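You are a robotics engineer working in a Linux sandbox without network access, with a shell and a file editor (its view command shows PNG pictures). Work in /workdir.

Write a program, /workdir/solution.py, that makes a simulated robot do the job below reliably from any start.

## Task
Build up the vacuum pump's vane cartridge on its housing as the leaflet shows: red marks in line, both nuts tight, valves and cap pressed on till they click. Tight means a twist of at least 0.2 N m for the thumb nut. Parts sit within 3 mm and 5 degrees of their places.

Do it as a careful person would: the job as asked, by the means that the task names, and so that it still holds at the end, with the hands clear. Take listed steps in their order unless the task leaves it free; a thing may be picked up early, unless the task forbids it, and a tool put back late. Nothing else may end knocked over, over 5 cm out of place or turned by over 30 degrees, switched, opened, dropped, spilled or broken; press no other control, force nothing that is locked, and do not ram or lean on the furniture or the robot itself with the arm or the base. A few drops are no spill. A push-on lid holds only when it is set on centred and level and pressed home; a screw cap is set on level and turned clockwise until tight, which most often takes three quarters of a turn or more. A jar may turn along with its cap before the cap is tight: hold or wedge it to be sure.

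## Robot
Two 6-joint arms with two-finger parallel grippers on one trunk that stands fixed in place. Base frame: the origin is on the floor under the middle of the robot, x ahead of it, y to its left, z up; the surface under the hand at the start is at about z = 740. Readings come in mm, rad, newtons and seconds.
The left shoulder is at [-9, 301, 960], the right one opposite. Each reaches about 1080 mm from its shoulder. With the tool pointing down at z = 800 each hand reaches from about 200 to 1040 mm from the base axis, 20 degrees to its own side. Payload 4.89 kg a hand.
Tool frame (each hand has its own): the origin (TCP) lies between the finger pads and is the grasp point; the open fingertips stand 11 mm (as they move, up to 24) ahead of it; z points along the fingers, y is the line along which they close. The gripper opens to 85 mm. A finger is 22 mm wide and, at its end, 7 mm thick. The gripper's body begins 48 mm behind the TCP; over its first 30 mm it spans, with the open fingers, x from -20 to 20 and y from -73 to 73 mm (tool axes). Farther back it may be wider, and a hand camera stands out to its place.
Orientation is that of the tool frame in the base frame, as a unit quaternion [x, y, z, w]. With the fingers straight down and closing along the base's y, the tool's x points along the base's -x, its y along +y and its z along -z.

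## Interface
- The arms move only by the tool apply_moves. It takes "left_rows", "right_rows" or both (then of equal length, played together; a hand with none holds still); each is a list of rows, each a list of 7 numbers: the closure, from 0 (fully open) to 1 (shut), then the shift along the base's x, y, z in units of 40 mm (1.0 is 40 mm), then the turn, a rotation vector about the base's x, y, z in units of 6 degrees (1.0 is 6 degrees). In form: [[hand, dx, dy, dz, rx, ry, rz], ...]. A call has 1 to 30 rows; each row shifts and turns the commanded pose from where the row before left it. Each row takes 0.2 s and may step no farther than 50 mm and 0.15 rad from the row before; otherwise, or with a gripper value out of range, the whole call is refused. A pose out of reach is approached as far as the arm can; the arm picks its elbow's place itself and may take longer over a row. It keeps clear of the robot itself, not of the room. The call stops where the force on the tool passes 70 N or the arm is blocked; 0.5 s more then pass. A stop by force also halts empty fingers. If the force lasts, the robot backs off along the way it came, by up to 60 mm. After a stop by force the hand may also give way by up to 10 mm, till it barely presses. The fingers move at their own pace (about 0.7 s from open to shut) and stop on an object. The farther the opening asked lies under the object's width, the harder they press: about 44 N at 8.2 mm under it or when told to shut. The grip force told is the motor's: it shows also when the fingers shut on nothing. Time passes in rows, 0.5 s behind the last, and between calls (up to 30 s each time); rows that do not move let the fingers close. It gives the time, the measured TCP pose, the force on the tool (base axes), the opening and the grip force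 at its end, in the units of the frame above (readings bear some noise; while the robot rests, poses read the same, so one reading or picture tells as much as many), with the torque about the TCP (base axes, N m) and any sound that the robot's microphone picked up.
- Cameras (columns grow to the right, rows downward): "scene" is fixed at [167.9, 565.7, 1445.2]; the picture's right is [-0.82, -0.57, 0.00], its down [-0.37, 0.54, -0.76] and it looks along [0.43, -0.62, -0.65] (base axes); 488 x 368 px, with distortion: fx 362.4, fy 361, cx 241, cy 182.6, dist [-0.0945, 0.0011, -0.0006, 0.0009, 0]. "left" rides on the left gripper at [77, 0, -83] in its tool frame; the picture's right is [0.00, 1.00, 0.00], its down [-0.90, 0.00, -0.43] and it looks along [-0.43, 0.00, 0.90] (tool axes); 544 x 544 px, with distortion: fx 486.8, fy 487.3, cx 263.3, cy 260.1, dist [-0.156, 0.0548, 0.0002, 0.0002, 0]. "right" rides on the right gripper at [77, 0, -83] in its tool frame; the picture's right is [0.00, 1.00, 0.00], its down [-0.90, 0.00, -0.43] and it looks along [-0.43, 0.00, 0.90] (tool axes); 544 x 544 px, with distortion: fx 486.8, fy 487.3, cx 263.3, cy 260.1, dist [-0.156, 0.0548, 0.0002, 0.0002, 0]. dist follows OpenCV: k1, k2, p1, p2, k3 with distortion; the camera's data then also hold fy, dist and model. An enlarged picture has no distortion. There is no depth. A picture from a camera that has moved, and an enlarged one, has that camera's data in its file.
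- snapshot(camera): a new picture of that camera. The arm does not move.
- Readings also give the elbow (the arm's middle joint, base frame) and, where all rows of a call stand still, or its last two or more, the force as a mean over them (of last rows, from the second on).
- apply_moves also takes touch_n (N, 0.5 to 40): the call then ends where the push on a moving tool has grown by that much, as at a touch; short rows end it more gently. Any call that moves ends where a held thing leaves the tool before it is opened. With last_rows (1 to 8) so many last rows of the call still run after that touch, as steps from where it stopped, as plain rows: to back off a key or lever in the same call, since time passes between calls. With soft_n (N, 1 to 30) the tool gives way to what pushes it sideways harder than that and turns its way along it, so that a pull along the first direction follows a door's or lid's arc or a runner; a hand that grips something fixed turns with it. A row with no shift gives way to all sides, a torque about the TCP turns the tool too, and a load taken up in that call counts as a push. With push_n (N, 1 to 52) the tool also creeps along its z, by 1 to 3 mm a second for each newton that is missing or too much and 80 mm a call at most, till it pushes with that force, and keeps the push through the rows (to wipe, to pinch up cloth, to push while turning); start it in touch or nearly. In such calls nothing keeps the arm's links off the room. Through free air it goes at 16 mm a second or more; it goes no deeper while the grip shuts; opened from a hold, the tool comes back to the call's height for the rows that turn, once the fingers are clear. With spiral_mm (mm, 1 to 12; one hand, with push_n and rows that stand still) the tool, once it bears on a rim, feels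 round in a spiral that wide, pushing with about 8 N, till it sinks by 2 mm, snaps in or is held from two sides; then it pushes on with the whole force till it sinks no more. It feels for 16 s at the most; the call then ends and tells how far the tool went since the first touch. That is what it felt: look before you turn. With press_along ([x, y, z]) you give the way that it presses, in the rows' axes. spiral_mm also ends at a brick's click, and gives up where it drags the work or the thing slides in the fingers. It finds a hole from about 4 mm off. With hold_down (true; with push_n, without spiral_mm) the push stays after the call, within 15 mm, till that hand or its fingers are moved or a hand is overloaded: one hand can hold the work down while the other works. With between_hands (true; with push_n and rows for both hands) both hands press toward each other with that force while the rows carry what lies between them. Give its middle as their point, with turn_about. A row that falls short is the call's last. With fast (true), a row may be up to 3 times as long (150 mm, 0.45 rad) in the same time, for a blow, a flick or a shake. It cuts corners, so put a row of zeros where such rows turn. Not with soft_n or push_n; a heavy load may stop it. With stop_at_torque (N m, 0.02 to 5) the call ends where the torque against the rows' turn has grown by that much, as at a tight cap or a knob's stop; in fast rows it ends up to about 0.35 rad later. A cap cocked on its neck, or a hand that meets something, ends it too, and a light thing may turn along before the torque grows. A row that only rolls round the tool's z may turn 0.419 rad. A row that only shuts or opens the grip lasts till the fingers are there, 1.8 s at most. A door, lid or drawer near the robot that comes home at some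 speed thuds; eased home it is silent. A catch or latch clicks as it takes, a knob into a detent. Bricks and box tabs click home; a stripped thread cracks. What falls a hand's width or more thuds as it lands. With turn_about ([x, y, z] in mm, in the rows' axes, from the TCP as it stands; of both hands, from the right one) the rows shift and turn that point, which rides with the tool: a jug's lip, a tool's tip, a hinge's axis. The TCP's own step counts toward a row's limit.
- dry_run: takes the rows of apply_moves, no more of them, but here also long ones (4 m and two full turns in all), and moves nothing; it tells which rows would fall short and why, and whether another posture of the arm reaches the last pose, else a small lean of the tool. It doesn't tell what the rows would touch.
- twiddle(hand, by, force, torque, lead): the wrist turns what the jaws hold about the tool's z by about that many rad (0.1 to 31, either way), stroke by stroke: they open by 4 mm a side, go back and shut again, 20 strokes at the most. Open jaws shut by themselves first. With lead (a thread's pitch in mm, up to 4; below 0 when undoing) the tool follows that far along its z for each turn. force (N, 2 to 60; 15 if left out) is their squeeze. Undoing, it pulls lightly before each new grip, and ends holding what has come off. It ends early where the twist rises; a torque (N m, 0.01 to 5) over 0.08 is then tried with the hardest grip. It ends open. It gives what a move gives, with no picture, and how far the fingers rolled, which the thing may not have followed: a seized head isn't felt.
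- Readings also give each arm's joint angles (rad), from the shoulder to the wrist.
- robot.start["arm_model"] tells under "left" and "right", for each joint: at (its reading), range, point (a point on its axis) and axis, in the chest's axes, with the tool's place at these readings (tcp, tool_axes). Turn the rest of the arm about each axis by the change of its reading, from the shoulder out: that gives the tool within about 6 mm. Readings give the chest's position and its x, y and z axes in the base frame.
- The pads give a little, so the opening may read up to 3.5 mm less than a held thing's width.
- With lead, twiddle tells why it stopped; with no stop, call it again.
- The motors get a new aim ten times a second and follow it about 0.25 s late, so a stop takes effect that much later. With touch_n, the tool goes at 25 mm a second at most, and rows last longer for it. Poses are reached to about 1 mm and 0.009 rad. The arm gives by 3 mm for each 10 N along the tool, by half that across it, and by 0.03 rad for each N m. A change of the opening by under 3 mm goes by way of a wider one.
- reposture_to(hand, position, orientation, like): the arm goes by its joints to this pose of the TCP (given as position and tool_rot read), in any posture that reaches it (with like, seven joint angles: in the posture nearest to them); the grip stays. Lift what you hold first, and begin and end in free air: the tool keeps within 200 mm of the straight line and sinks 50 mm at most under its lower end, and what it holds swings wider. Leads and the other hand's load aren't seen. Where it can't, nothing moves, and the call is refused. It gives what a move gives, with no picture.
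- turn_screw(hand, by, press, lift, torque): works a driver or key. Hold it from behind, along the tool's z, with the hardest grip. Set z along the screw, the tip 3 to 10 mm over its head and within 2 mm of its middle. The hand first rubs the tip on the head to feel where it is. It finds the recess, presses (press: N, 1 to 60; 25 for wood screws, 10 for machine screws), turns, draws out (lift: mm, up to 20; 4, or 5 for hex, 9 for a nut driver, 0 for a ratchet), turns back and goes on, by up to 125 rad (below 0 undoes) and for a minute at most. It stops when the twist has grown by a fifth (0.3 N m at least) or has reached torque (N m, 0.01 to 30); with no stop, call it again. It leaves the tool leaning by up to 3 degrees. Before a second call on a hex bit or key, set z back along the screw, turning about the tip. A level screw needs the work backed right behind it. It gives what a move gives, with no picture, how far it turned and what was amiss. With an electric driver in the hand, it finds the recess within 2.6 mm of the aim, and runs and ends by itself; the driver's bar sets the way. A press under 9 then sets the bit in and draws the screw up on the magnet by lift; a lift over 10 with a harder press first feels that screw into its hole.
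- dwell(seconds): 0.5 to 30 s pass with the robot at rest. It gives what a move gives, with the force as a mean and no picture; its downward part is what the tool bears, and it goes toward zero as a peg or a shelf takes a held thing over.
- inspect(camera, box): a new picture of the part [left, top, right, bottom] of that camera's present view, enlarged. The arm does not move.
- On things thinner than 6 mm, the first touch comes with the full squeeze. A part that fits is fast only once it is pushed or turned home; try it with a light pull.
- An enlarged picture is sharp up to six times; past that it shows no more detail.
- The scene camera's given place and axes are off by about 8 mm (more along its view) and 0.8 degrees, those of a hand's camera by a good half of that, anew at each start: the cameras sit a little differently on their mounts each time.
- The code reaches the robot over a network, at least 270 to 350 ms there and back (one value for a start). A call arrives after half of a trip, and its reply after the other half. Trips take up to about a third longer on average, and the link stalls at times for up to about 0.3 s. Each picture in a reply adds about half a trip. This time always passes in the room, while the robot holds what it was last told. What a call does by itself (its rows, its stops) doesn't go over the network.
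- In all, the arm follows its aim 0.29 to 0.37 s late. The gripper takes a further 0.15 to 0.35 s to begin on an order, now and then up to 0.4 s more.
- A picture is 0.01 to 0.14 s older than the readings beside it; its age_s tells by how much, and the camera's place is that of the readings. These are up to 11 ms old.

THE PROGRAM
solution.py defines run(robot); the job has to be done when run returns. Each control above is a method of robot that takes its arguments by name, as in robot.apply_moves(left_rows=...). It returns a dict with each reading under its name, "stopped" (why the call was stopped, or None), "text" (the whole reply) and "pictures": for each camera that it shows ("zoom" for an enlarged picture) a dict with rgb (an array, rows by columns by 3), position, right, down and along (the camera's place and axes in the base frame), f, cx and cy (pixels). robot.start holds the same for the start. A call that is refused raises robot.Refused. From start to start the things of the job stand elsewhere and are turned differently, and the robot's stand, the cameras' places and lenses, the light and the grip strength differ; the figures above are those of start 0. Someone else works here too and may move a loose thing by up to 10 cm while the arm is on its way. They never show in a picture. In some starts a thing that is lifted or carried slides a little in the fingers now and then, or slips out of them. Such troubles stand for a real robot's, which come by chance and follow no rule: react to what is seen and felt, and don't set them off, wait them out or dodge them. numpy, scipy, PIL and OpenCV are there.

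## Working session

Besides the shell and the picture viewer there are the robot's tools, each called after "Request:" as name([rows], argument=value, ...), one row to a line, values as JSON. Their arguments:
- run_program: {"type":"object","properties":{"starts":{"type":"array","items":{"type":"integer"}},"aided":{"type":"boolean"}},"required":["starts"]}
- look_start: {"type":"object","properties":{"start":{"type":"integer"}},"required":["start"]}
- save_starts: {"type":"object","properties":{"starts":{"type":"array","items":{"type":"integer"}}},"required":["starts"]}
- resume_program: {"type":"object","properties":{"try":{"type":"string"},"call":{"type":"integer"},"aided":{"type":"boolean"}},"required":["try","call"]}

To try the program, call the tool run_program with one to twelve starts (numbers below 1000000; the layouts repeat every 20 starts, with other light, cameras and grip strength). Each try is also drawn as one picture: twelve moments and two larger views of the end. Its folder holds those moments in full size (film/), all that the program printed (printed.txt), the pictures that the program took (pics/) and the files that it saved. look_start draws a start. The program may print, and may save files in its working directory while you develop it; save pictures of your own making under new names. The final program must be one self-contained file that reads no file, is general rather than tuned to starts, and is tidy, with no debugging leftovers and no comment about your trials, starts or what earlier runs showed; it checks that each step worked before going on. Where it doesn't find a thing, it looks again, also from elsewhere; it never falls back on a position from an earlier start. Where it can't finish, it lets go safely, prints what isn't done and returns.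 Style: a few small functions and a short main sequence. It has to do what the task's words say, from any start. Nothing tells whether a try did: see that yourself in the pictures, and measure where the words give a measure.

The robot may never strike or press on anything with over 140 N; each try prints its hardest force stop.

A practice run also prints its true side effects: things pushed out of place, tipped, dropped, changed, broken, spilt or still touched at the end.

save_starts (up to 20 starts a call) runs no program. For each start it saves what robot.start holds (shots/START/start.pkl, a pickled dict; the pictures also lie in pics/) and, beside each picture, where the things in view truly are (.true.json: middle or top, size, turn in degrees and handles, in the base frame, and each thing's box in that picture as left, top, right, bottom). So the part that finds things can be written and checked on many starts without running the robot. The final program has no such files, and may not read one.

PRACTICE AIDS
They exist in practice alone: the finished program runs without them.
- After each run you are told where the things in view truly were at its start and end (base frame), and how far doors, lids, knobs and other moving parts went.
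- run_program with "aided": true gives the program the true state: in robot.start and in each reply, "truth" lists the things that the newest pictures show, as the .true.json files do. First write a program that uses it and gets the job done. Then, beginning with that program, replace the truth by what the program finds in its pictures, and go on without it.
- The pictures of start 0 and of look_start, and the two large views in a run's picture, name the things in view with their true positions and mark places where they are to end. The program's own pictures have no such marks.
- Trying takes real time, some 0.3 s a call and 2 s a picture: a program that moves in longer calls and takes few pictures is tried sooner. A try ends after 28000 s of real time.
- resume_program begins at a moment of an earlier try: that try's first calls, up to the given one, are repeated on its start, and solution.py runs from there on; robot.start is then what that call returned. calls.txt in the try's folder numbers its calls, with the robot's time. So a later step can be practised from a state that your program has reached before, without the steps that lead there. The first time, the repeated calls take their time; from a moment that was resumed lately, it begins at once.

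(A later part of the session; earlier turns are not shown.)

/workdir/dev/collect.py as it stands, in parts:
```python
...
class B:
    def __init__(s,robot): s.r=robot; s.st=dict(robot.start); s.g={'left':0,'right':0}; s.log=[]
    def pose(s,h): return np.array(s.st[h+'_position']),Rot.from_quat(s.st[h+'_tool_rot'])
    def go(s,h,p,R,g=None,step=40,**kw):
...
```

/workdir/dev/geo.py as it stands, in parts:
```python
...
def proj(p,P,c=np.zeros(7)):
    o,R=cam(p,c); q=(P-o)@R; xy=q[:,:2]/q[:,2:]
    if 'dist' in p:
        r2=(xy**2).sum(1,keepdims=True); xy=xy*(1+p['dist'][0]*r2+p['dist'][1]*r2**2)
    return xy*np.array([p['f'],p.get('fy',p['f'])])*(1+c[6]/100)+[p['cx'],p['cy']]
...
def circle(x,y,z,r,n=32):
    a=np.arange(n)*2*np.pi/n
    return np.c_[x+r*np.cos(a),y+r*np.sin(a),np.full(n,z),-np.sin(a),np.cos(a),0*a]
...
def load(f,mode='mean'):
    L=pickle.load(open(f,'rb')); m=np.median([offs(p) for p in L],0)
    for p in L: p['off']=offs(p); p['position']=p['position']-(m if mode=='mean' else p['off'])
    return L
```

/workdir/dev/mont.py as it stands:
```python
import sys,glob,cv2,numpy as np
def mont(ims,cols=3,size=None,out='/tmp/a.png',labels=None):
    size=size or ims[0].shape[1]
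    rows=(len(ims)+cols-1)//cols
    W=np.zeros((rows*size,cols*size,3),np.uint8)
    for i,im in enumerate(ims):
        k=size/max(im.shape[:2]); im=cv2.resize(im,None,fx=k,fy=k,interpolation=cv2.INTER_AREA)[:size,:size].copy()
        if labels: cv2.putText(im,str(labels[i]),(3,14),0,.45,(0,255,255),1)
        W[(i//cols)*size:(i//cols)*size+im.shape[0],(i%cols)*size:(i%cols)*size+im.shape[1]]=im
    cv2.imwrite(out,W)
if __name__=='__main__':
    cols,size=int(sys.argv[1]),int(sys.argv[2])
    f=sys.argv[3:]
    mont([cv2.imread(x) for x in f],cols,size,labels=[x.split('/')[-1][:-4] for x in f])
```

View /tmp/a.png

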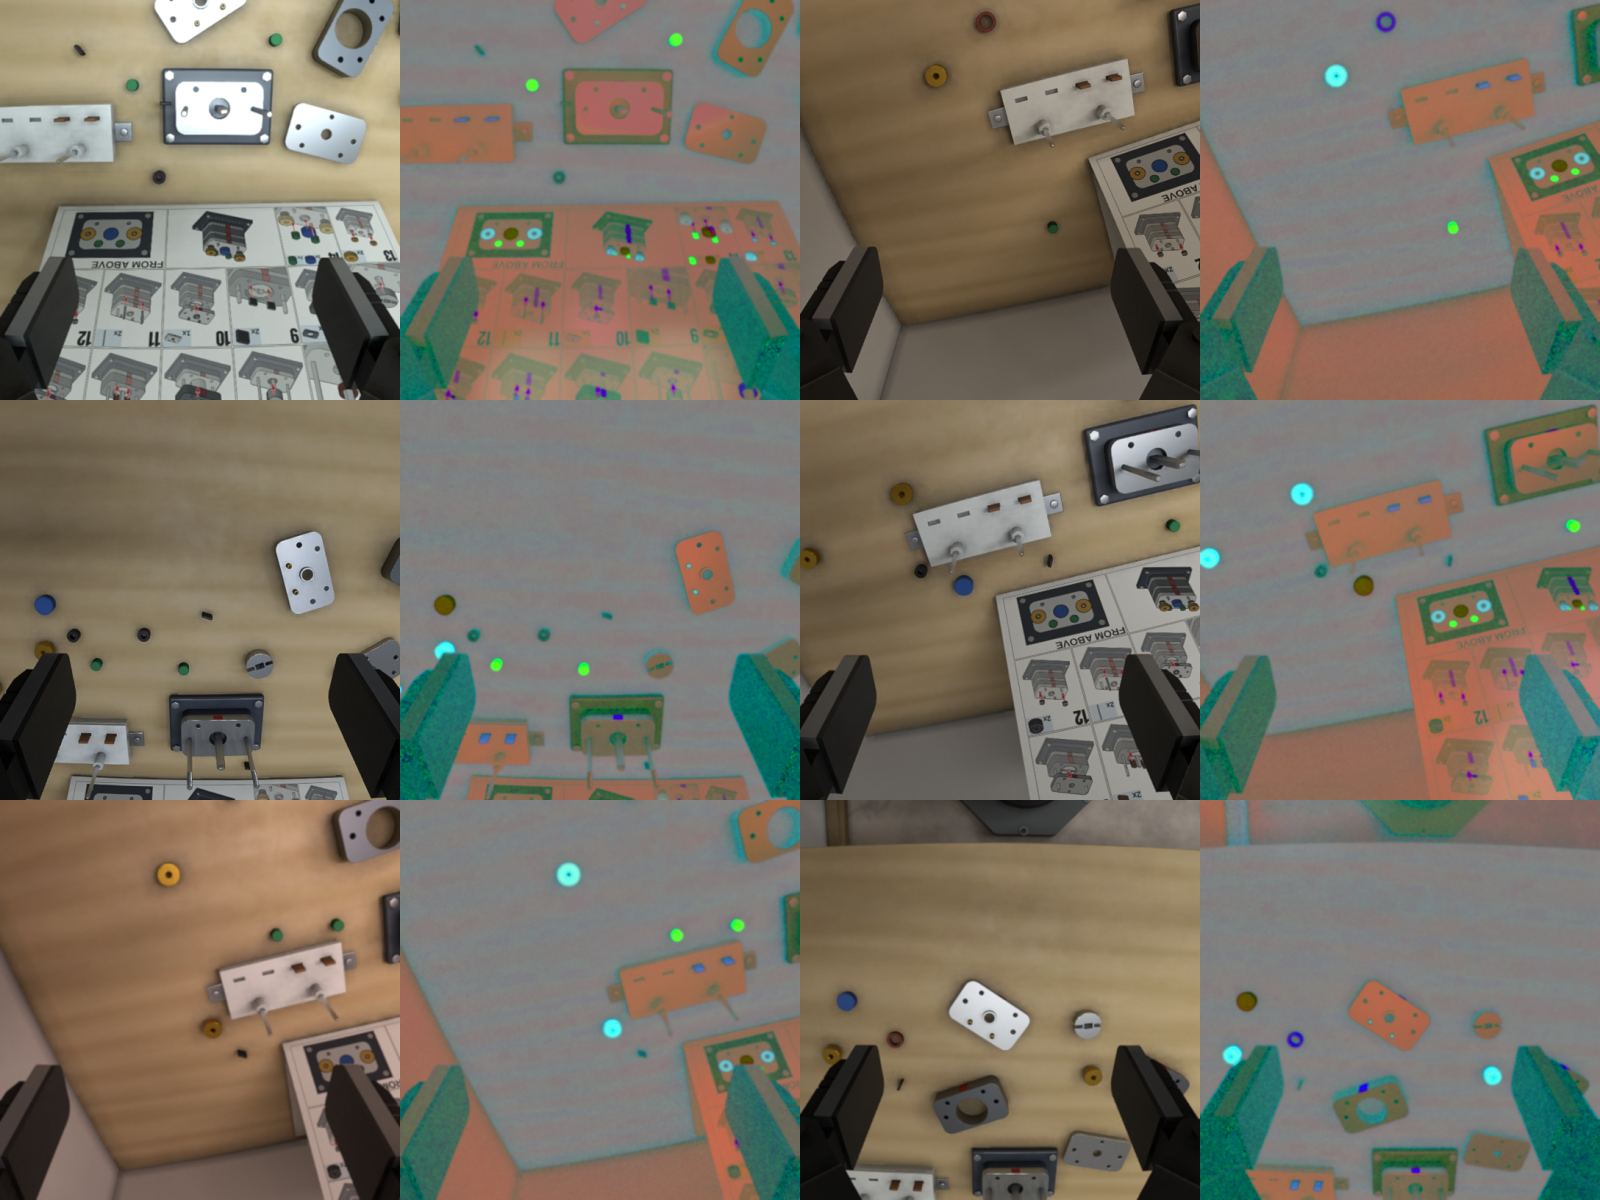

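```bash
cd /workdir; cat > /tmp/t.py <<'EOF'
import sys,glob; sys.path.insert(0,'/workdir/dev')
from geo import *; from mont import mont
import collections
S=collections.defaultdict(list)
def feats(rgb):
    f=np.log(cv2.GaussianBlur(rgb.astype(np.float32),(0,0),.7)+6)
    r,g,b=f[...,0],f[...,1],f[...,2]
    F=np.dstack([r-b,g-(r+b)/2,(r+g+b)/3])
    top=F[:340:4,::4].reshape(-1,3)
    m=np.median(top[top[:,0]>=np.percentile(top[:,0],35)],0)
    bg=np.broadcast_to(m,F.shape)
    for tol,s in ((.25,60),(.15,25)):
        d=F-bg; w=((abs(d[...,0])<tol)&(abs(d[...,1])<.07)&(abs(d[...,2])<3*tol)).astype(np.float32)
        S=cv2.resize(np.dstack([F*w[...,None],w]),(68,68),interpolation=cv2.INTER_AREA)
        S=cv2.GaussianBlur(S,(0,0),s/8)+.02*cv2.GaussianBlur(S,(0,0),s/3)+1e-4*np.r_[m,1].astype(np.float32)
        bg=cv2.resize(S[...,:3]/S[...,3:],(544,544))
    return F-bg,m
for d in sorted(glob.glob('runs/00[78]*')):
    L=[p for p in pickle.load(open(d+'/log.pkl','rb')) if p['tag']=='survey']
    T={(t['name'],*t['centre']):t for p in L for t in p['truth']}
    ms=[]
    for p in L:
        F,m=feats(p['rgb']); ms.append(m)
        for t in T.values():
            n=t['name']; r={'shaft seal':9,'spacer collar':6,'thumb nut':8,'bearing cap':3,'exhaust valve':1,'short vane':0,'tall rotor':11,'short rotor':11}.get(n,26 if 'stator' in n or 'plate' in n or 'cover' in n else None)
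            if r is None: continue
            a=np.radians(t['yaw']-90); P=np.array([[t['centre'][0]+r*np.cos(a),t['centre'][1]+r*np.sin(a),t['foot_top_z'][1]-(6 if 'vane' in n else 7 if 'cover' in n else 0)]])
            if 'vane' in n or 'collar' in n or 'seal' in n: continue
            u,v=proj(p,P)[0]
            if 10<u<534 and 10<v<330: S[n].append(F[int(v),int(u)])
        for t in T.values():
            n=t['name']
            if n in('short vane','spacer collar','shaft seal'):
                u,v=proj(p,np.array([t['centre']]))[0]
                if 20<u<524 and 20<v<330:
                    W=F[int(v)-13:int(v)+14,int(u)-13:int(u)+14].reshape(-1,3); k=np.argsort(W[:,1 if 'seal' in n else 2])[{'short vane':25,'spacer collar':100,'shaft seal':100}[n]]; S[n].append(W[k])
    print(d,len(T),np.array(ms)[:,0],[ (t['name'],t['centre'],t['size'],t['yaw']) for t in T.values() if 'leaf' in t['name'] or 'hous' in t['name']], set(t['name'] for t in T.values())-set(S)-{'dowel pin','tall vane'})
for n,v in S.items(): print(n,len(v),*np.percentile(v,[2,50,98],axis=0).T)
EOF
python3 /tmp/t.py
```

```text
runs/007_start1 16 [0.38 0.32 0.33 0.29 0.32 0.4 ] [] {'short stator'}
runs/007_start2 16 [0.39 0.52 0.53 0.49 0.52 0.39] [] set()
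runs/007_start3 17 [0.44 0.43 0.43 0.41 0.43 0.44] [] set()
runs/007_start4 18 [0.5  0.39 0.4  0.38 0.38 0.53] [] set()
runs/008_start10 18 [0.47 0.48 0.49 0.46 0.48 0.49] [] set()
runs/008_start11 17 [0.47 0.5  0.5  0.48 0.5  0.49] [] set()
runs/008_start12 19 [0.37 0.54 0.56 0.53 0.54 0.39] [] set()
runs/008_start13 18 [0.39 0.43 0.43 0.41 0.43 0.4 ] [] set()
runs/008_start14 17 [0.42 0.42 0.42 0.4  0.42 0.43] [] set()
runs/008_start15 18 [0.54 0.5  0.51 0.49 0.49 0.55] [] set()
runs/008_start16 17 [0.4  0.42 0.43 0.41 0.42 0.41] [] set()
runs/008_start5 18 [0.42 0.48 0.49 0.45 0.48 0.44] [] set()
runs/008_start6 18 [0.39 0.32 0.33 0.29 0.33 0.41] [] set()
runs/008_start7 20 [0.4  0.38 0.39 0.35 0.38 0.42] [] set()
runs/008_start8 17 [0.48 0.46 0.47 0.44 0.46 0.5 ] [] set()
runs/008_start9 18 [0.62 0.48 0.49 0.46 0.48 0.63] [] set()
shaft seal 23 [0.26 0.36 0.53] [-0.3  -0.27 -0.25] [-1.15 -0.73 -0.63]
spacer collar 44 [-0.45 -0.36  0.02] [-0.09 -0.06  0.01] [-1.37 -1.03 -0.66]
thumb nut 27 [0.21 0.85 1.03] [0.11 0.32 0.38] [-0.7  -0.43  0.45]
short vane 40 [-0.46 -0.19  0.14] [-0.08 -0.04  0.02] [-1.81 -1.28 -0.81]
tall stator 19 [-0.49 -0.44  0.5 ] [-0.32 -0.07 -0.03] [-0.74 -0.03  0.25]
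middle plate 26 [-0.46 -0.4   0.07] [-0.1  -0.07 -0.03] [-0.64  0.14  0.71]
end cover 25 [-0.46 -0.41  0.  ] [-0.13 -0.06 -0.01] [-0.53  0.47  0.69]
tall rotor 20 [-0.47 -0.43 -0.34] [-0.09 -0.06 -0.02] [-0.04  0.46  0.78]
short rotor 22 [-0.45 -0.42 -0.31] [-0.08 -0.07 -0.03] [-0.16  0.24  0.74]
short stator 20 [-0.48 -0.45  0.2 ] [-0.2  -0.06 -0.  ] [-0.73 -0.08  0.3 ]
exhaust valve 25 [-0.72 -0.62 -0.17] [0.14 0.47 0.54] [-1.2  -0.55 -0.28]
bearing cap 1 [-1.41 -1.41 -1.41] [-0.12 -0.12 -0.12] [-0.43 -0.43 -0.43]
```

```bash
mkdir -p /workdir/src; cd /workdir; cat > src/a_shapes.py <<'EOF'
"""Build up the vacuum pump's vane cartridge on its housing, in the order of the leaflet.

The hand cameras find the parts by colour and fit edge models to them.  Each part is picked
where the gripper has room, measured again in the fingers, set on under a force guard and then
looked at in its place.  Lengths are in mm, angles in degrees, poses are 4 x 4 matrices.
A part's frame has its origin in the middle of its underside, x along its long side.
"""
from dataclasses import dataclass
from functools import cached_property

import cv2
import numpy as np
from scipy.spatial.transform import Rotation

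UP = np.array([0.0, 0.0, 1.0])


# ---------------------------------------------------------------- poses

def pose(x=0.0, y=0.0, z=0.0, yaw=0.0, pitch=0.0, roll=0.0):
    matrix = np.eye(4)
    matrix[:3, :3] = Rotation.from_euler("ZYX", [yaw, pitch, roll], degrees=True).as_matrix()
    matrix[:3, 3] = x, y, z
    return matrix


def inverse(matrix):
    return np.linalg.inv(matrix)


def apply(matrix, points):
    return np.asarray(points, float) @ matrix[:3, :3].T + matrix[:3, 3]


def nudged(matrix, shift, turn=(0.0, 0.0, 0.0)):
    """The pose shifted, and turned about its own origin, in the axes it is given in."""
    result = matrix.copy()
    result[:3, :3] = Rotation.from_rotvec(turn, degrees=True).as_matrix() @ matrix[:3, :3]
    result[:3, 3] += shift
    return result


def turn_between(start, end):
    return Rotation.from_matrix(end[:3, :3] @ start[:3, :3].T).as_rotvec(degrees=True)


def heading(matrix):
    """The turn about the vertical, read from the y axis, which stays level in all poses used."""
    return np.degrees(np.arctan2(-matrix[0, 1], matrix[1, 1]))


def wrap(angle, period=360.0):
    return (angle + period / 2) % period - period / 2


def apart(first, second):
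    return np.linalg.norm(first[:2, 3] - second[:2, 3])


# ---------------------------------------------------------------- shapes
# An edge sample is five vectors: its point, its tangent, the normals of the two faces that meet
# there, and a normal that makes it show as a crease (zero where it shows only as a silhouette).

def outline(a, b, r, count):
    """Points and outward normals round a rectangle of half sides a, b with corner radius r."""
    angles = np.radians(np.arange(0, 360, 2.0) + 1)
    normals = np.c_[np.cos(angles), np.sin(angles)]
    ring = np.sign(normals) * [a - r, b - r] + r * normals
    ring, normals = np.vstack([ring, ring[:1]]), np.vstack([normals, normals[:1]])
    run = np.r_[0, np.cumsum(np.linalg.norm(np.diff(ring, axis=0), axis=1))]
    stops = (np.arange(count) + 0.5) * run[-1] / count
    points, normals = (np.c_[np.interp(stops, run, v[:, 0]), np.interp(stops, run, v[:, 1]),
                             np.zeros(count)] for v in (ring, normals))
    return points, normals / np.linalg.norm(normals, axis=1, keepdims=True)


def samples(*vectors):
    return np.stack(np.broadcast_arrays(*vectors), axis=1).astype(float)


def rim(a, b, r, z, count, face=UP):
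    points, normals = outline(a, b, r, count)
    return samples(points + z * UP, np.cross(UP, normals), face, normals, face)


def mark(x, y, z, r, count=12, a=None, b=None, face=UP):
    """The edge of a round or oblong hole, seen only from the side that it opens to."""
    points, normals = outline(a or r, b or r, r, count)
    return samples(points + [x, y, z], np.cross(UP, normals), face, face, face)


def line(start, end, count, face=UP):
    start, end = np.array(start, float), np.array(end, float)
    points = start + np.outer((np.arange(count) + 0.5) / count, end - start)
    return samples(points, (end - start) / np.linalg.norm(end - start), face, face, face)


def sides(a, b, r, heights):
    """Upright lines that show where they form the silhouette."""
    facets = 4 if r < 1 else 36
    angles = np.arange(facets) * 2 * np.pi / facets
    left = np.c_[np.cos(angles), np.sin(angles), 0 * angles]
    right = np.roll(left, -1, axis=0)
    middle = (left + right) / np.linalg.norm(left + right, axis=1, keepdims=True)
    points = np.sign(middle) * [a - r, b - r, 0] + r * middle
    return np.vstack([samples(points + z * UP, UP, left, right, 0 * UP) for z in heights])


def prism(a, b, r, foot, top, count):
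    return np.vstack([rim(a, b, r, top, count), rim(a, b, r, foot, count // 2, -UP),
                      sides(a, b, r, np.linspace(foot, top, 5)[1:-1])])


def moved(edges, matrix):
    result = edges @ matrix[:3, :3].T
    result[:, 0] += matrix[:3, 3]
    return result


STUDS = [(-37.0, 0.0), (37.0, 0.0)]
DOWEL_HOLES = [(-26.0, -20.5), (26.0, -20.5)]
NIPPLES = [(-17.0, 19.0), (17.0, 19.0)]
STUD_TOP, SHAFT_TOP, HOUSING_HEIGHT, FLANGE_HEIGHT, RACK_HEIGHT = 87.0, 57.0, 40.0, 12.0, 16.0


def plate_edges(top, *more):
    holes = [mark(x, y, top, 3.05) for x, y in DOWEL_HOLES] + [mark(x, y, top, 3.3) for x, y in STUDS]
    return np.vstack([rim(47.9, 28.9, 11, top, 72), rim(47.9, 28.9, 11, 0, 24, -UP), *holes, *more])


def rotor_edges(top):
    body = prism(17.7, 17.7, 17.7, 0, top, 56)
    slots = [line((7.5 * sx, 2.5 * sy, top), (17 * sx, 2.5 * sy, top), 7) for sx in (-1, 1) for sy in (-1, 1)]
    return np.vstack([body[abs(body[:, 0, 1]) > 3], mark(0, 0, top, 0.2, 20, 5.55, 4.0), *slots])


@dataclass(eq=False)
class Kind:
    name: str
    colour: str
    size: tuple        # half length, half width, corner radius, height
    period: float      # the turn after which it looks the same; 0 for round parts
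    edges: np.ndarray
    count: int = 1
    bite: float = 6.0  # how far the fingertips reach down its sides

    @property
    def height(self):
        return self.size[3]


def round_kind(name, colour, r, height, chamfer, *more, **rest):
    edges = np.vstack([prism(r, r, r, 0.3, height - chamfer, 40), *more])
    return Kind(name, colour, (r, r, r, height), 0, edges, **rest)


def vane_kind(name, colour, height):
    return Kind(name, colour, (6.25, 1.95, 0.5, height), 180, prism(6.25, 1.95, 0.5, 0.6, height - 1.2, 32), 2)


PLATE = (48.0, 29.0, 11.0)
SEAL = round_kind("shaft seal", "red", 11, 8, 0.3, mark(0, 0, 7.3, 6.6, 24), bite=4.5)
TALL_ROTOR, SHORT_ROTOR = (Kind(name, "steel", (17.7, 17.7, 17.7, h), 180, rotor_edges(h), bite=11)
                           for name, h in (("tall rotor", 23.8), ("short rotor", 15.8)))
TALL_STATOR, SHORT_STATOR = (Kind(name, "steel", (*PLATE, h), 360, plate_edges(h, mark(0, 3.3, h, 22.1, 32)), bite=12)
                             for name, h in (("tall stator", 24.0), ("short stator", 16.0)))
TALL_VANE, SHORT_VANE = vane_kind("tall vane", "brown", 23.6), vane_kind("short vane", "black", 15.6)
MIDDLE_PLATE = Kind("middle plate", "steel", (*PLATE, 10.0), 360,
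                    plate_edges(10, mark(0, 0, 10, 6.8, 16), mark(0, 22, 10, 2.75)), bite=8)
COVER = Kind("end cover", "steel", (*PLATE, 12.0), 360,
             plate_edges(12, mark(0, 0, 17, 8.6, 12), mark(0, 0, 17, 6.8, 12),
                         *[mark(x, y, 18.3, 3) for x, y in NIPPLES]), bite=10)
DOWEL = Kind("dowel pin", "steel", (2.5, 2.5, 2.5, 84.0), 0,
             np.vstack([sides(2.5, 2.5, 2.5, np.linspace(4, 80, 20)), rim(1.6, 1.6, 1.6, 84, 16),
                        rim(1.6, 1.6, 1.6, 0, 16, -UP)]), 2, bite=10)
COLLAR = round_kind("spacer collar", "black", 8, 10, 0.3, mark(0, 0, 10, 3.9, 16), count=2, bite=7)
NUT = round_kind("thumb nut", "brass", 12.2, 15, 0.3, mark(0, 0, 15, 3.9, 16), count=2, bite=8)
CAP = round_kind("bearing cap", "blue", 12.1, 11.5, 0.9)
VALVE = round_kind("exhaust valve", "green", 7, 12, 0.9, count=2)

HOUSING = Kind("housing", "steel", (*PLATE, 0.0), 360,
               np.vstack([rim(48, 29, 11, 0, 96), mark(0, 0, 0, 11.65, 32),
                          *[mark(x, y, 0, 3.1, 16) for x, y in DOWEL_HOLES]]))
RACK = Kind("rack", "steel", (75.0, 34.0, 0.5, RACK_HEIGHT), 360,
            np.vstack([rim(75, 34, 0.5, RACK_HEIGHT, 96), *[mark(x, 18, 38, 6, 12) for x in (-36, 36)],
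                       *[mark(x, -18, RACK_HEIGHT, 0.2, 12, 7, 2.5) for x in (-54, -18, 18, 54)]]))


@dataclass(eq=False)
class Part:
    kind: Kind
    pose: np.ndarray
    score: float = 1.0

EOF
cat > src/b_vision.py <<'EOF'

# ---------------------------------------------------------------- pictures

class View:
    """One picture of a hand camera, without distortion, placed by that camera's calibration."""

    def __init__(self, picture, camera):
        self.camera, self.rgb = camera, picture["rgb"]
        self.given_f, self.centre = picture["f"], np.array([picture["cx"], picture["cy"]])
        if "dist" in picture:
            lens = np.array([[picture["f"], 0, picture["cx"]], [0, picture["fy"], picture["cy"]], [0, 0, 1]])
            pinhole = lens.copy()
            pinhole[1, 1] = picture["f"]
            self.rgb = cv2.undistort(self.rgb, lens, np.array(picture["dist"], float), None, pinhole)
        self.given = np.eye(4)
        self.given[:3, :3] = Rotation.from_matrix(
            np.array([picture["right"], picture["down"], picture["along"]]).T).as_matrix()
        self.given[:3, 3] = picture["position"]
        self.smooth = cv2.GaussianBlur(np.sqrt(self.rgb.astype(np.float32) + 2), (0, 0), 0.8)

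    @property
    def pose(self):
        return nudged(self.given, -self.camera.offset) @ self.camera.error

    @property
    def tool(self):
        return nudged(self.given, -self.camera.offset) @ inverse(MOUNT)

    @property
    def f(self):
        return self.given_f * self.camera.scale

    def project(self, points):
        local = apply(inverse(self.pose), points)
        return local[..., :2] / local[..., 2:] * self.f + self.centre

    def on_plane(self, pixels, z):
        place = self.pose
        rays = np.c_[(pixels - self.centre) / self.f, np.ones(len(pixels))] @ place[:3, :3].T
        return place[:3, 3] + rays * (z - place[2, 3]) / rays[:, 2:]

    def pixels_per_mm(self, point):
        return self.f / apply(inverse(self.pose), point)[2]

    def lookup(self, image, pixels):
        pixels = np.atleast_2d(pixels).astype(np.float32)
        return cv2.remap(image, pixels[..., 0], pixels[..., 1], cv2.INTER_LINEAR).reshape(
            pixels.shape[:-1] + image.shape[2:])

    def share(self, mask, points):
        """The share of these points that falls on the mask."""
        return self.lookup(mask.astype(np.float32), self.project(points)[None]).mean()

    @cached_property
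    def clear(self):
        """The pixels that neither the border nor the open fingers cover."""
        mask = np.zeros(self.rgb.shape[:2], np.uint8)
        mask[3:-3, 3:-3] = 1
        for side in (-1, 1):
            finger = [(x, side * y, z) for x in (-15, 15) for y in (38, 65) for z in (-35, 15)]
            corners = self.project(apply(self.tool, finger)).astype(np.int32)
            cv2.fillConvexPoly(mask, cv2.convexHull(corners), 0)
        return mask > 0

    @cached_property
    def colours(self):
        """Masks of the parts' colours, judged against the bench's wood round about."""
        r, g, b = cv2.split(np.log(cv2.GaussianBlur(self.rgb.astype(np.float32), (0, 0), 0.7) + 6))
        tones = np.dstack([r - b, g - (r + b) / 2, (r + g + b) / 3])
        if self.camera.wood is None:
            seen = tones[self.clear]
            self.camera.wood = np.median(seen[seen[:, 0] > np.percentile(seen[:, 0], 40)], axis=0)
        alike = (abs(tones[..., :2] - self.camera.wood[:2]) < [0.15, 0.05]).all(axis=2) & self.clear
        wood = mean = np.median(tones[alike], axis=0) if alike.sum() > 2000 else self.camera.wood
        for limit, spread in ((0.22, 8), (0.15, 3)):
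            weight = (abs(tones - wood) < [limit, 0.07, 3 * limit]).all(axis=2, keepdims=True) * np.float32(1)
            sums = cv2.resize(np.dstack([tones * weight, weight]), (68, 68), interpolation=cv2.INTER_AREA)
            sums = cv2.GaussianBlur(sums, (0, 0), spread) + np.float32(1e-3 * np.r_[mean, 1])
            wood = cv2.resize(sums[..., :3] / sums[..., 3:], tones.shape[1::-1])
        warm, green, light = cv2.split(tones - wood)
        masks = {"green": (green > 0.15) & (warm < -0.05), "brass": (green > 0.08) & (warm > 0.15),
                 "red": (green < -0.14) & (warm > -0.1), "brown": (green < -0.04) & (warm > 0.1),
                 "blue": (warm < -0.7) & (green < 0.1) & (light > -1.3),
                 "steel": (warm < -0.2) & (warm > -0.75) & (abs(green) < 0.16) & (light > -1.1),
                 "black": (light < -0.5) & (abs(green) < 0.14) & (warm < 0.2) & (warm > -0.75),
                 "wood": (abs(warm) < 0.18) & (abs(green) < 0.07) & (light > -0.55)}
        masks = {name: mask & self.clear for name, mask in masks.items()}
        wide = cv2.morphologyEx(masks["wood"].astype(np.uint8), cv2.MORPH_OPEN, np.ones((5, 5)))
        _, labels, stats, _ = cv2.connectedComponentsWithStats(wide)
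        masks["wood"] = (wide > 0) & (stats[labels, cv2.CC_STAT_AREA] > 3000)
        return masks

    def edge_field(self, blur):
        """The edges' direction as a doubled angle, of length near 1 where an edge is near."""
        dx, dy = (cv2.Sobel(self.smooth, cv2.CV_32F, i, 1 - i, scale=1 / 8) for i in (1, 0))
        tensor = np.dstack([(dx * dx - dy * dy).sum(2), (2 * dx * dy).sum(2), (dx * dx + dy * dy).sum(2)])
        field = tensor[..., :2] / (tensor[..., 2:] + 0.08)
        return cv2.GaussianBlur(field, (0, 0), blur)


MOUNT = pose(77, 0, -83, pitch=-25.5) @ pose(yaw=90)


class Camera:
    """What is learnt about a hand camera: its true mount and focal length, and the wood's colour."""

    def __init__(self):
        self.error, self.scale, self.wood = np.eye(4), 1.0, None
        self.offset, self.offsets = np.zeros(3), []

    def view(self, picture, tool_position):
        view = View(picture, self)
        self.offsets.append((view.given @ inverse(MOUNT))[:3, 3] - tool_position)
        self.offset = np.median(self.offsets, axis=0)
        return view


# ---------------------------------------------------------------- fitting edge models

def showing(edges, eye):
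    """Which samples show from the eye, or from each of several eyes."""
    first, second, crease = (eye @ edges[:, k].T - (edges[:, 0] * edges[:, k]).sum(1) for k in (2, 3, 4))
    return (first * second < 0) | (crease > 0)


def measure(view, edges, reach):
    """Look across each showing sample for the picture's edge.

    Gives the points, how their pixels move across the edge as they move, the edges' distances
    in pixels and their weights."""
    place = view.pose
    edges = edges[showing(edges, place[:3, 3])]
    pixels = view.project(edges[:, 0])
    along = view.project(edges[:, 0] + 0.1 * edges[:, 1]) - pixels
    along /= np.linalg.norm(along, axis=1, keepdims=True)
    across = along[:, ::-1] * [-1, 1]
    steps = np.arange(-np.ceil(reach) - 1, np.ceil(reach) + 1.1, 0.5)
    profile = sum(view.lookup(view.smooth, (pixels + k * along)[:, None] + across[:, None] * steps[:, None])
                  for k in (-1.2, 0, 1.2)) / 3
    slope, steps = np.linalg.norm(profile[:, 2:] - profile[:, :-2], axis=2), steps[1:-1]
    peaks = (slope[:, 1:-1] >= slope[:, :-2]) & (slope[:, 1:-1] >= slope[:, 2:])
    best = (peaks * np.sqrt(slope[:, 1:-1]) * np.exp(-(steps[1:-1] / reach) ** 2)).argmax(1)
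    rows = np.arange(len(best))
    before, peak, after = (slope[rows, best + k] for k in range(3))
    gaps = steps[best + 1] + np.clip(0.25 * (before - after) / np.minimum(before - 2 * peak + after, -1e-6), -1, 1)
    inside = ((pixels > reach + 2) & (pixels < len(view.rgb) - reach - 3)).all(1)
    weights = np.clip((peak - 0.1) / 0.3, 0, 1) * peaks[rows, best] * inside
    depth = (edges[:, 0] - place[:3, 3]) @ place[:3, 2]
    gradient = np.c_[across * view.f, -(across * (pixels - view.centre)).sum(1)] @ place[:3, :3].T
    return edges[:, 0], gradient / depth[:, None], gaps, weights


def solve(jacobian, gaps, weights, sigmas, done, spread):
    """A robust least-squares step; sigmas say how far each value may go from its first guess."""
    free = np.flatnonzero(sigmas)
    jacobian, stiffness, step = jacobian[:, free], np.asarray(sigmas, float)[free] ** -2, np.zeros(len(sigmas))
    for k in (3, 2, 1.5, 1, 1, 1):
        weighted = jacobian.T * (weights / (1 + ((gaps - jacobian @ step[free]) / (k * spread)) ** 2) ** 2)
        step[free] = np.linalg.solve(weighted @ jacobian + np.diag(stiffness), weighted @ gaps - stiffness * done[free])
    return step


def motion_jacobian(points, gradient, frame):
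    """How the samples' pixels move with a shift along, and a turn about, the frame's axes."""
    return np.c_[gradient @ frame[:3, :3], np.radians(np.cross(points - frame[:3, 3], gradient)) @ frame[:3, :3]]


def fit(views, kind, guess, sigmas, reach, axes=np.eye(4)):
    """Fit a part's pose to pictures; its score is the share of the model that lies on edges."""
    found, done, frame = guess, np.zeros(6), axes.copy()
    scale = views[0].pixels_per_mm(guess[:3, 3])
    near = max(1.0, 0.25 * scale)
    for pixels in np.geomspace(max(reach * scale, 2 * near), 2 * near, 5):
        frame[:3, 3] = found[:3, 3]
        points, gradient, gaps, weights = map(
            np.concatenate, zip(*[measure(view, moved(kind.edges, found), pixels) for view in views]))
        step = solve(motion_jacobian(points, gradient, frame), gaps, weights, sigmas, done, 0.4 * pixels)
        done += step
        found = nudged(found, frame[:3, :3] @ step[:3], frame[:3, :3] @ step[3:])
    hits = [weights * np.exp(-(gaps / near) ** 2)
            for _, _, gaps, weights in (measure(view, moved(kind.edges, found), 2 * near) for view in views)]
    return Part(kind, found, np.concatenate(hits).mean())


def scan(view, edges, spots, yaws, step):
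    """Try a model at all spots and yaws; gives each spot's best score and yaw."""
    place, spots = view.pose, np.asarray(spots)
    field = view.edge_field(max(0.6, 0.4 * step * view.pixels_per_mm(spots.mean(0))))
    origins = apply(inverse(place), spots).astype(np.float32)[:, None]
    scores = []
    for yaw in yaws:
        turned = moved(edges, pose(yaw=yaw))
        shown = showing(turned, place[:3, 3] - spots)
        turned, shown = turned[shown.any(0)], shown[:, shown.any(0)]
        points, tangents = (np.float32(turned[:, k] @ place[:3, :3]) for k in (0, 1))
        local = origins + points
        flat = local[..., :2] / local[..., 2:]
        dx, dy = np.moveaxis(tangents[:, :2] - flat * tangents[:, 2:], 2, 0)
        seen = view.lookup(field, flat * np.float32(view.f) + np.float32(view.centre))
        match = (seen[..., 0] * (dy * dy - dx * dx) - seen[..., 1] * 2 * dx * dy) / (dx * dx + dy * dy + 1e-9)
        scores.append((match * shown).sum(1) / shown.sum(1))
    return np.max(scores, axis=0), np.asarray(yaws)[np.argmax(scores, axis=0)]


def guesses(view, kind, mask, z, limit):
    """The likeliest poses of a kind that stands at height z with its top on the mask."""
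    a, b, r, height = kind.size
    step = np.clip(b / 7, 0.8, 3.5)
    scale = view.pixels_per_mm(view.on_plane(view.centre[None], z)[0])
    width = int(max(3, min(b, 12) * scale * 1.6))
    mask = cv2.dilate(mask.astype(np.uint8), np.ones((width, width)))
    stride = max(1, int(step * scale))
    rows, columns = np.nonzero(mask[::stride, ::stride])
    if not 0 < len(rows) < 30000:
        return []
    spots = view.on_plane(np.c_[columns, rows] * stride, z + height) - height * UP
    edges = kind.edges
    if r == b:
        edges, yaws = prism(a, b, r, 0, height, 28), [0.0]
    elif b > 10:
        edges, yaws = rim(a, b, r, height, 36), np.arange(0, 180, 6.0)
    else:
        yaws = np.arange(0, 180, 12.0)
    scores, yaws = scan(view, edges, spots, yaws, step)
    found = []
    while len(found) < limit and scores.max() > 0.2:
        best = scores.argmax()
        found.append(pose(*spots[best], yaw=yaws[best]))
        scores[np.linalg.norm(spots - spots[best], axis=1) < max(b * 0.7, 3)] = 0
    return found


def settle_guess(view, kind, guess):
    """Fit a kind that stands flat near a rough pose, trying each way round that it may stand."""
    starts = [guess]
    if kind.period == 360:
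        starts.append(guess @ pose(yaw=180))
    elif kind.period and kind.size[2] == kind.size[1]:
        centre = fit([view], kind, guess, (3, 3, 0, 0, 0, 0), 2).pose[:3, 3]
        starts = [pose(*centre, yaw=scan(view, kind.edges, [centre], np.arange(0, 180, 4.0), 1)[1][0])]
    sigmas = (3, 3, 0, 0, 0, 10 if kind.period else 0)
    reach = np.clip(kind.size[1] / 8, 1.2, 3)
    return max((fit([view], kind, start, sigmas, reach) for start in starts), key=lambda part: part.score)


def surround(part, margin, z):
    a, b, r, _ = part.kind.size
    return apply(part.pose, outline(a + margin, b + margin, r + margin, 32)[0] + z * UP)


def looks_right(view, part):
    """Whether a fitted part is in full view and of its own colour."""
    kind = part.kind
    face = surround(part, -min(2.0, kind.size[1] * 0.6), kind.height - 0.5)
    return (part.score > 0.42 and view.share(view.clear, surround(part, 0, kind.height)) > 0.85
            and view.share(view.colours[kind.colour], face) > 0.5)


def overlap(first, second):
    """Whether either part's middle lies in the other."""
    return any(distance_outside(one.kind.size, apply(inverse(one.pose), other.pose[:3, 3])) < 1.5
               for one, other in ((first, second), (second, first)))


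def distance_outside(size, points):
    """Signed distance in plan from a rounded rectangle."""
    a, b, r = size[:3]
    dx, dy = abs(points[..., 0]) - a + r, abs(points[..., 1]) - b + r
    return np.hypot(np.maximum(dx, 0), np.maximum(dy, 0)) + np.minimum(np.maximum(dx, dy), 0) - r


def detect(view, family, z, limit=6, anywhere=False):
    """All parts of a family of look-alikes that stand at height z in the picture."""
    first = family[0]
    mask = view.colours[first.colour]
    if not anywhere:
        reach = (first.size[1] + 25) * view.pixels_per_mm(view.on_plane(view.centre[None], z)[0])
        mask = mask & (cv2.distanceTransform(np.uint8(~view.colours["wood"]), cv2.DIST_L2, 3) < reach * 0.5)
    found = []
    for guess in guesses(view, first, mask, z, limit):
        top = view.project(apply(guess, first.height * UP))[None]
        fits = [settle_guess(view, kind, nudged(guess, view.on_plane(top, z + kind.height)[0]
                                                - kind.height * UP - guess[:3, 3])) for kind in family]
        part = max(fits, key=lambda part: part.score)
        if looks_right(view, part) and (anywhere or view.share(view.colours["wood"], surround(part, 9, 0)) > 0.15):
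            found.append(part)
    return strongest(found)


def strongest(parts):
    kept = []
    for part in sorted(parts, key=lambda part: -part.score):
        if not any(overlap(part, other) for other in kept):
            kept.append(part)
    return kept


def calibrate(views, housing):
    """Fit one camera's mount and focal length, and the housing's pose, to views of the housing."""
    camera, done = views[0].camera, np.zeros(11)
    sigmas = np.array([8, 8, 8, 0.8, 0.8, 0.8, 0.6, 30, 30, 30, 10])
    for reach in (24, 16, 10, 6, 4, 3, 3):
        blocks = []
        for view in views:
            points, gradient, gaps, weights = measure(view, moved(HOUSING.edges, housing), reach)
            depth = apply(inverse(view.pose), points)[:, 2]
            zoom = -0.01 * depth * (gradient @ view.pose[:3, 2])
            body = motion_jacobian(points, gradient, pose(*housing[:3, 3]))[:, [0, 1, 2, 5]]
            blocks.append((np.c_[-motion_jacobian(points, gradient, view.pose), zoom, body], gaps, weights))
        jacobian, gaps, weights = map(np.concatenate, zip(*blocks))
        step = solve(jacobian, gaps, weights * 0.2, sigmas, done, 0.35 * reach)
        done += step
        camera.error = camera.error @ nudged(np.eye(4), step[:3], step[3:6])
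        camera.scale *= 1 + step[6] / 100
        housing = nudged(housing, step[7:10], step[10] * UP)
    return fit(views, HOUSING, housing, np.zeros(6), 0)

EOF
cat > dev/lib.py <<'EOF'
import glob,pickle,json,sys,time
sys.path.insert(0,'/workdir/dev')
from mont import mont
for _f in sorted(glob.glob('/workdir/src/*.py')): exec(compile(open(_f).read(),_f,'exec'))
np.set_printoptions(precision=2,suppress=True,linewidth=200)
def draw(view,parts,label=True):
    im=view.rgb[...,::-1].copy()
    for p in parts:
        e=moved(p.kind.edges,p.pose); e=e[showing(e,view.pose[:3,3])]
        for u in view.project(e[:,0]): cv2.circle(im,(int(u[0]*8),int(u[1]*8)),4,(0,255,0),-1,cv2.LINE_AA,3)
        u=view.project(p.pose[:3,3])
        if label: cv2.putText(im,f'{p.kind.name[:9]} {p.score:.2f}',(int(u[0])+8,int(u[1])-8),0,.4,(0,0,255),1)
    return im
def survey_log(d):
    L=pickle.load(open(d+'/log.pkl','rb')); C={'left':Camera(),'right':Camera()}
    for p in L: p['v']=C[p['h']].view(p,p['tool'][0])
    T={(t['name'],*t['centre']):t for p in L if p.get('truth') for t in p['truth']}
    return L,C,list(T.values())
EOF
cat > /tmp/t.py <<'EOF'
exec(open('/workdir/dev/lib.py').read())
for d in sorted(glob.glob('runs/00[78]*')):
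    L,C,T=survey_log(d); t0=time.time()
    S=[p['v'] for p in L if p['tag']=='survey']
    hs=[h for v in S for h in detect(v,[HOUSING],780,anywhere=False)]
    hs2=[h for v in S for h in detect(v,[HOUSING],780,anywhere=True)]
    print(d,[round(h.score,2) for h in hs],[(round(h.score,2),int(h.pose[0,3]),int(h.pose[1,3]),int(heading(h.pose))) for h in hs2],round(time.time()-t0,1))
    H=max(hs2,key=lambda h:h.score)
    for h in C:
        V=[p['v'] for p in L if p['tag']=='calib' and p['h']==h]
        r=calibrate(V,H.pose); print('   ',h,r.pose[:3,3],round(heading(r.pose),2),round(r.score,2),C[h].error[:3,3],turn_between(np.eye(4),C[h].error),round(C[h].scale,4))
EOF
python3 /tmp/t.py
```

```text
runs/007_start1 [np.float64(0.42), np.float64(0.66)] [(np.float64(0.66), 717, -60, -90), (np.float64(0.42), 865, -185, 90), (np.float64(0.66), 711, -61, -90)] 13.4
    left [715.71 -59.93 779.74] -89.86 0.77 [-0.93 -2.2  -9.09] [0.07 0.3  0.36] 0.9994
    right [715.86 -60.11 779.77] -90.21 0.69 [-1.05 -1.5  -6.51] [-0.11  0.14 -0.01] 0.9998
runs/007_start2 [np.float64(0.57)] [(np.float64(0.48), 716, -58, -89), (np.float64(0.48), 937, -130, -179), (np.float64(0.57), 708, -58, -90)] 11.6
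    left [710.98 -56.04 789.58] -89.86 0.26 [ 3.95  6.8  -0.47] [ 0.52 -0.42 -0.1 ] 1.0002
    right [710.87 -55.36 775.68] -89.98 0.22 [4.17 1.04 3.34] [ 0.13  0.11 -0.03] 1.0007
runs/007_start3 [np.float64(0.57), np.float64(0.65)] [(np.float64(0.57), 534, -263, 90), (np.float64(0.45), 874, -216, -90), (np.float64(0.86), 720, -56, -89), (np.float64(0.65), 722, -53, -89)] 10.4
    left [720.11 -55.87 782.4 ] -89.78 0.33 [-1.88  4.71 -1.37] [0.36 0.2  0.18] 0.9998
    right [719.32 -56.59 780.06] -89.37 0.43 [0.63 1.81 1.59] [ 0.83 -0.06 -0.03] 1.0006
runs/007_start4 [np.float64(0.8)] [(np.float64(0.8), 818, -64, -89)] 9.5
    left [815.23 -61.4  775.61] -89.8 0.41 [ 0.53 -1.07  5.24] [-0.49 -0.06 -0.27] 1.0008
    right [815.9  -59.69 779.82] -89.8 0.68 [ 1.03 -2.66 -5.34] [ 0.1   0.58 -0.23] 0.9997
runs/008_start10 [] [(np.float64(0.42), 867, -192, -89), (np.float64(0.44), 714, -60, -90)] 10.1
    left [716.16 -60.06 779.42] -89.79 0.72 [ 1.53  0.55 -4.47] [-0.09 -0.15 -0.06] 0.9995
    right [716.06 -60.04 779.7 ] -90.21 0.74 [ 2.15 -2.09 11.31] [ 0.   -0.25  0.18] 1.0023
runs/008_start11 [np.float64(0.75)] [(np.float64(0.47), 871, -244, -90), (np.float64(0.91), 710, -109, -90), (np.float64(0.75), 708, -111, -89)] 10.7
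    left [ 715.8  -110.14  779.36] -89.79 0.72 [0.46 2.54 2.58] [ 0.1  -0.31  0.18] 1.0012
    right [ 715.83 -110.2   779.19] -89.76 0.68 [ 0.22  2.81 -0.61] [-0.17 -0.04 -0.55] 1.001
runs/008_start12 [np.float64(0.48), np.float64(0.42)] [(np.float64(0.48), 817, -56, -91), (np.float64(0.42), 779, -57, 90)] 10.3
    left [815.85 -59.52 780.46] -89.55 0.75 [-2.2  -3.15 -0.2 ] [ 0.09  0.16 -0.32] 1.0006
    right [815.89 -59.47 779.9 ] -89.77 0.74 [-1.32 -1.8   4.73] [ 0.03 -0.05 -0.12] 1.0016
runs/008_start13 [np.float64(0.54), np.float64(0.48), np.float64(0.55), np.float64(0.44)] [(np.float64(0.54), 545, -222, 91), (np.float64(0.51), 713, -62, -90), (np.float64(0.48), 770, 72, 171), (np.float64(0.55), 544, -208, 91), (np.float64(0.44), 721, -63, -90)] 11.0
    left [ 544.88 -208.87  780.  ] 91.87 0.0 [0. 0. 0.] [0. 0. 0.] 1.0
    right [ 544.88 -208.87  780.  ] 91.87 0.0 [0. 0. 0.] [0. 0. 0.] 1.0
runs/008_start14 [np.float64(0.6), np.float64(0.53)] [(np.float64(0.8), 716, -156, -89), (np.float64(0.6), 720, -155, -89), (np.float64(0.53), 501, -83, 163)] 10.5
    left [ 715.94 -159.77  779.51] -90.49 0.81 [ 1.06 -3.57  0.4 ] [-0.1  -0.14  0.3 ] 0.9996
    right [ 715.95 -159.81  779.77] -89.89 0.71 [-1.25 -1.25  4.11] [ 0.2  -0.41  0.05] 1.0004
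runs/008_start15 [np.float64(0.82)] [(np.float64(0.82), 811, -59, -89)] 11.7
    left [811.44 -58.74 781.66] -89.96 0.19 [2.54 1.61 4.32] [ 0.44 -0.12 -0.14] 1.0007
    right [815.86 -59.54 780.03] -90.42 0.73 [-0.18  2.97 -2.9 ] [-0.03 -0.04  0.41] 0.9993
runs/008_start16 [np.float64(0.58)] [(np.float64(0.58), 814, -57, -89)] 12.4
    left [816.24 -60.09 780.  ] -90.47 0.77 [ 0.47 -0.73 -7.66] [-0.2  -0.37  0.6 ] 0.9989
    right [816.   -59.92 778.74] -90.0 0.77 [-1.14  2.3  -9.39] [ 0.23 -0.16  0.01] 0.9989
runs/008_start5 [np.float64(0.76)] [(np.float64(0.95), 715, -64, -89), (np.float64(0.76), 716, -62, -89)] 10.6
    left [716.07 -59.66 779.64] -89.67 0.77 [-1.56 -1.44  1.87] [-0.82 -0.14 -0.05] 0.9999
    right [716.11 -59.47 779.9 ] -89.98 0.76 [2.26 0.45 0.39] [0.18 0.26 0.49] 1.0008
runs/008_start6 [np.float64(0.69)] [(np.float64(0.92), 714, -58, -90), (np.float64(0.69), 717, -59, -89)] 10.4
    left [716.38 -59.72 779.65] -90.08 0.76 [ 1.62 -2.28  0.47] [-0.29  0.07  0.09] 1.0004
    right [716.13 -59.87 779.96] -90.27 0.68 [-3.5   3.    2.71] [0.46 0.24 0.08] 1.0004
runs/008_start7 [np.float64(0.42), np.float64(0.78)] [(np.float64(0.45), 874, -281, -90), (np.float64(0.91), 714, -159, -89), (np.float64(0.78), 712, -158, -89)] 11.5
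    left [ 715.93 -159.73  779.49] -89.61 0.77 [-4.77 -0.85  2.47] [ 0.46 -0.11  0.09] 1.0014
    right [ 715.87 -159.62  779.96] -89.86 0.7 [-1.57  0.35 -2.07] [-0.09  0.12  0.04] 1.0001
runs/008_start8 [np.float64(0.42), np.float64(0.67)] [(np.float64(0.42), 408, -289, -122), (np.float64(0.84), 715, -58, -90), (np.float64(0.43), 887, -78, -90), (np.float64(0.67), 717, -58, -90)] 9.8
    left [715.91 -59.92 780.22] -90.03 0.75 [-0.8  -0.97  0.73] [-0.05  0.05 -0.29] 1.001
    right [715.66 -60.09 779.21] -89.99 0.69 [ 2.73 -0.39  3.82] [ 0.08 -0.51 -0.1 ] 1.0013
runs/008_start9 [np.float64(0.74)] [(np.float64(0.86), 713, -61, -90), (np.float64(0.74), 715, -62, -90)] 11.8
    left [716.12 -59.66 779.52] -89.89 0.71 [-1.66  0.56  8.11] [0.4  0.31 0.33] 1.0022
    right [716.1  -59.77 779.74] -90.27 0.74 [ 1.9  -0.71  2.96] [-0.11  0.04  0.09] 1.0011
```

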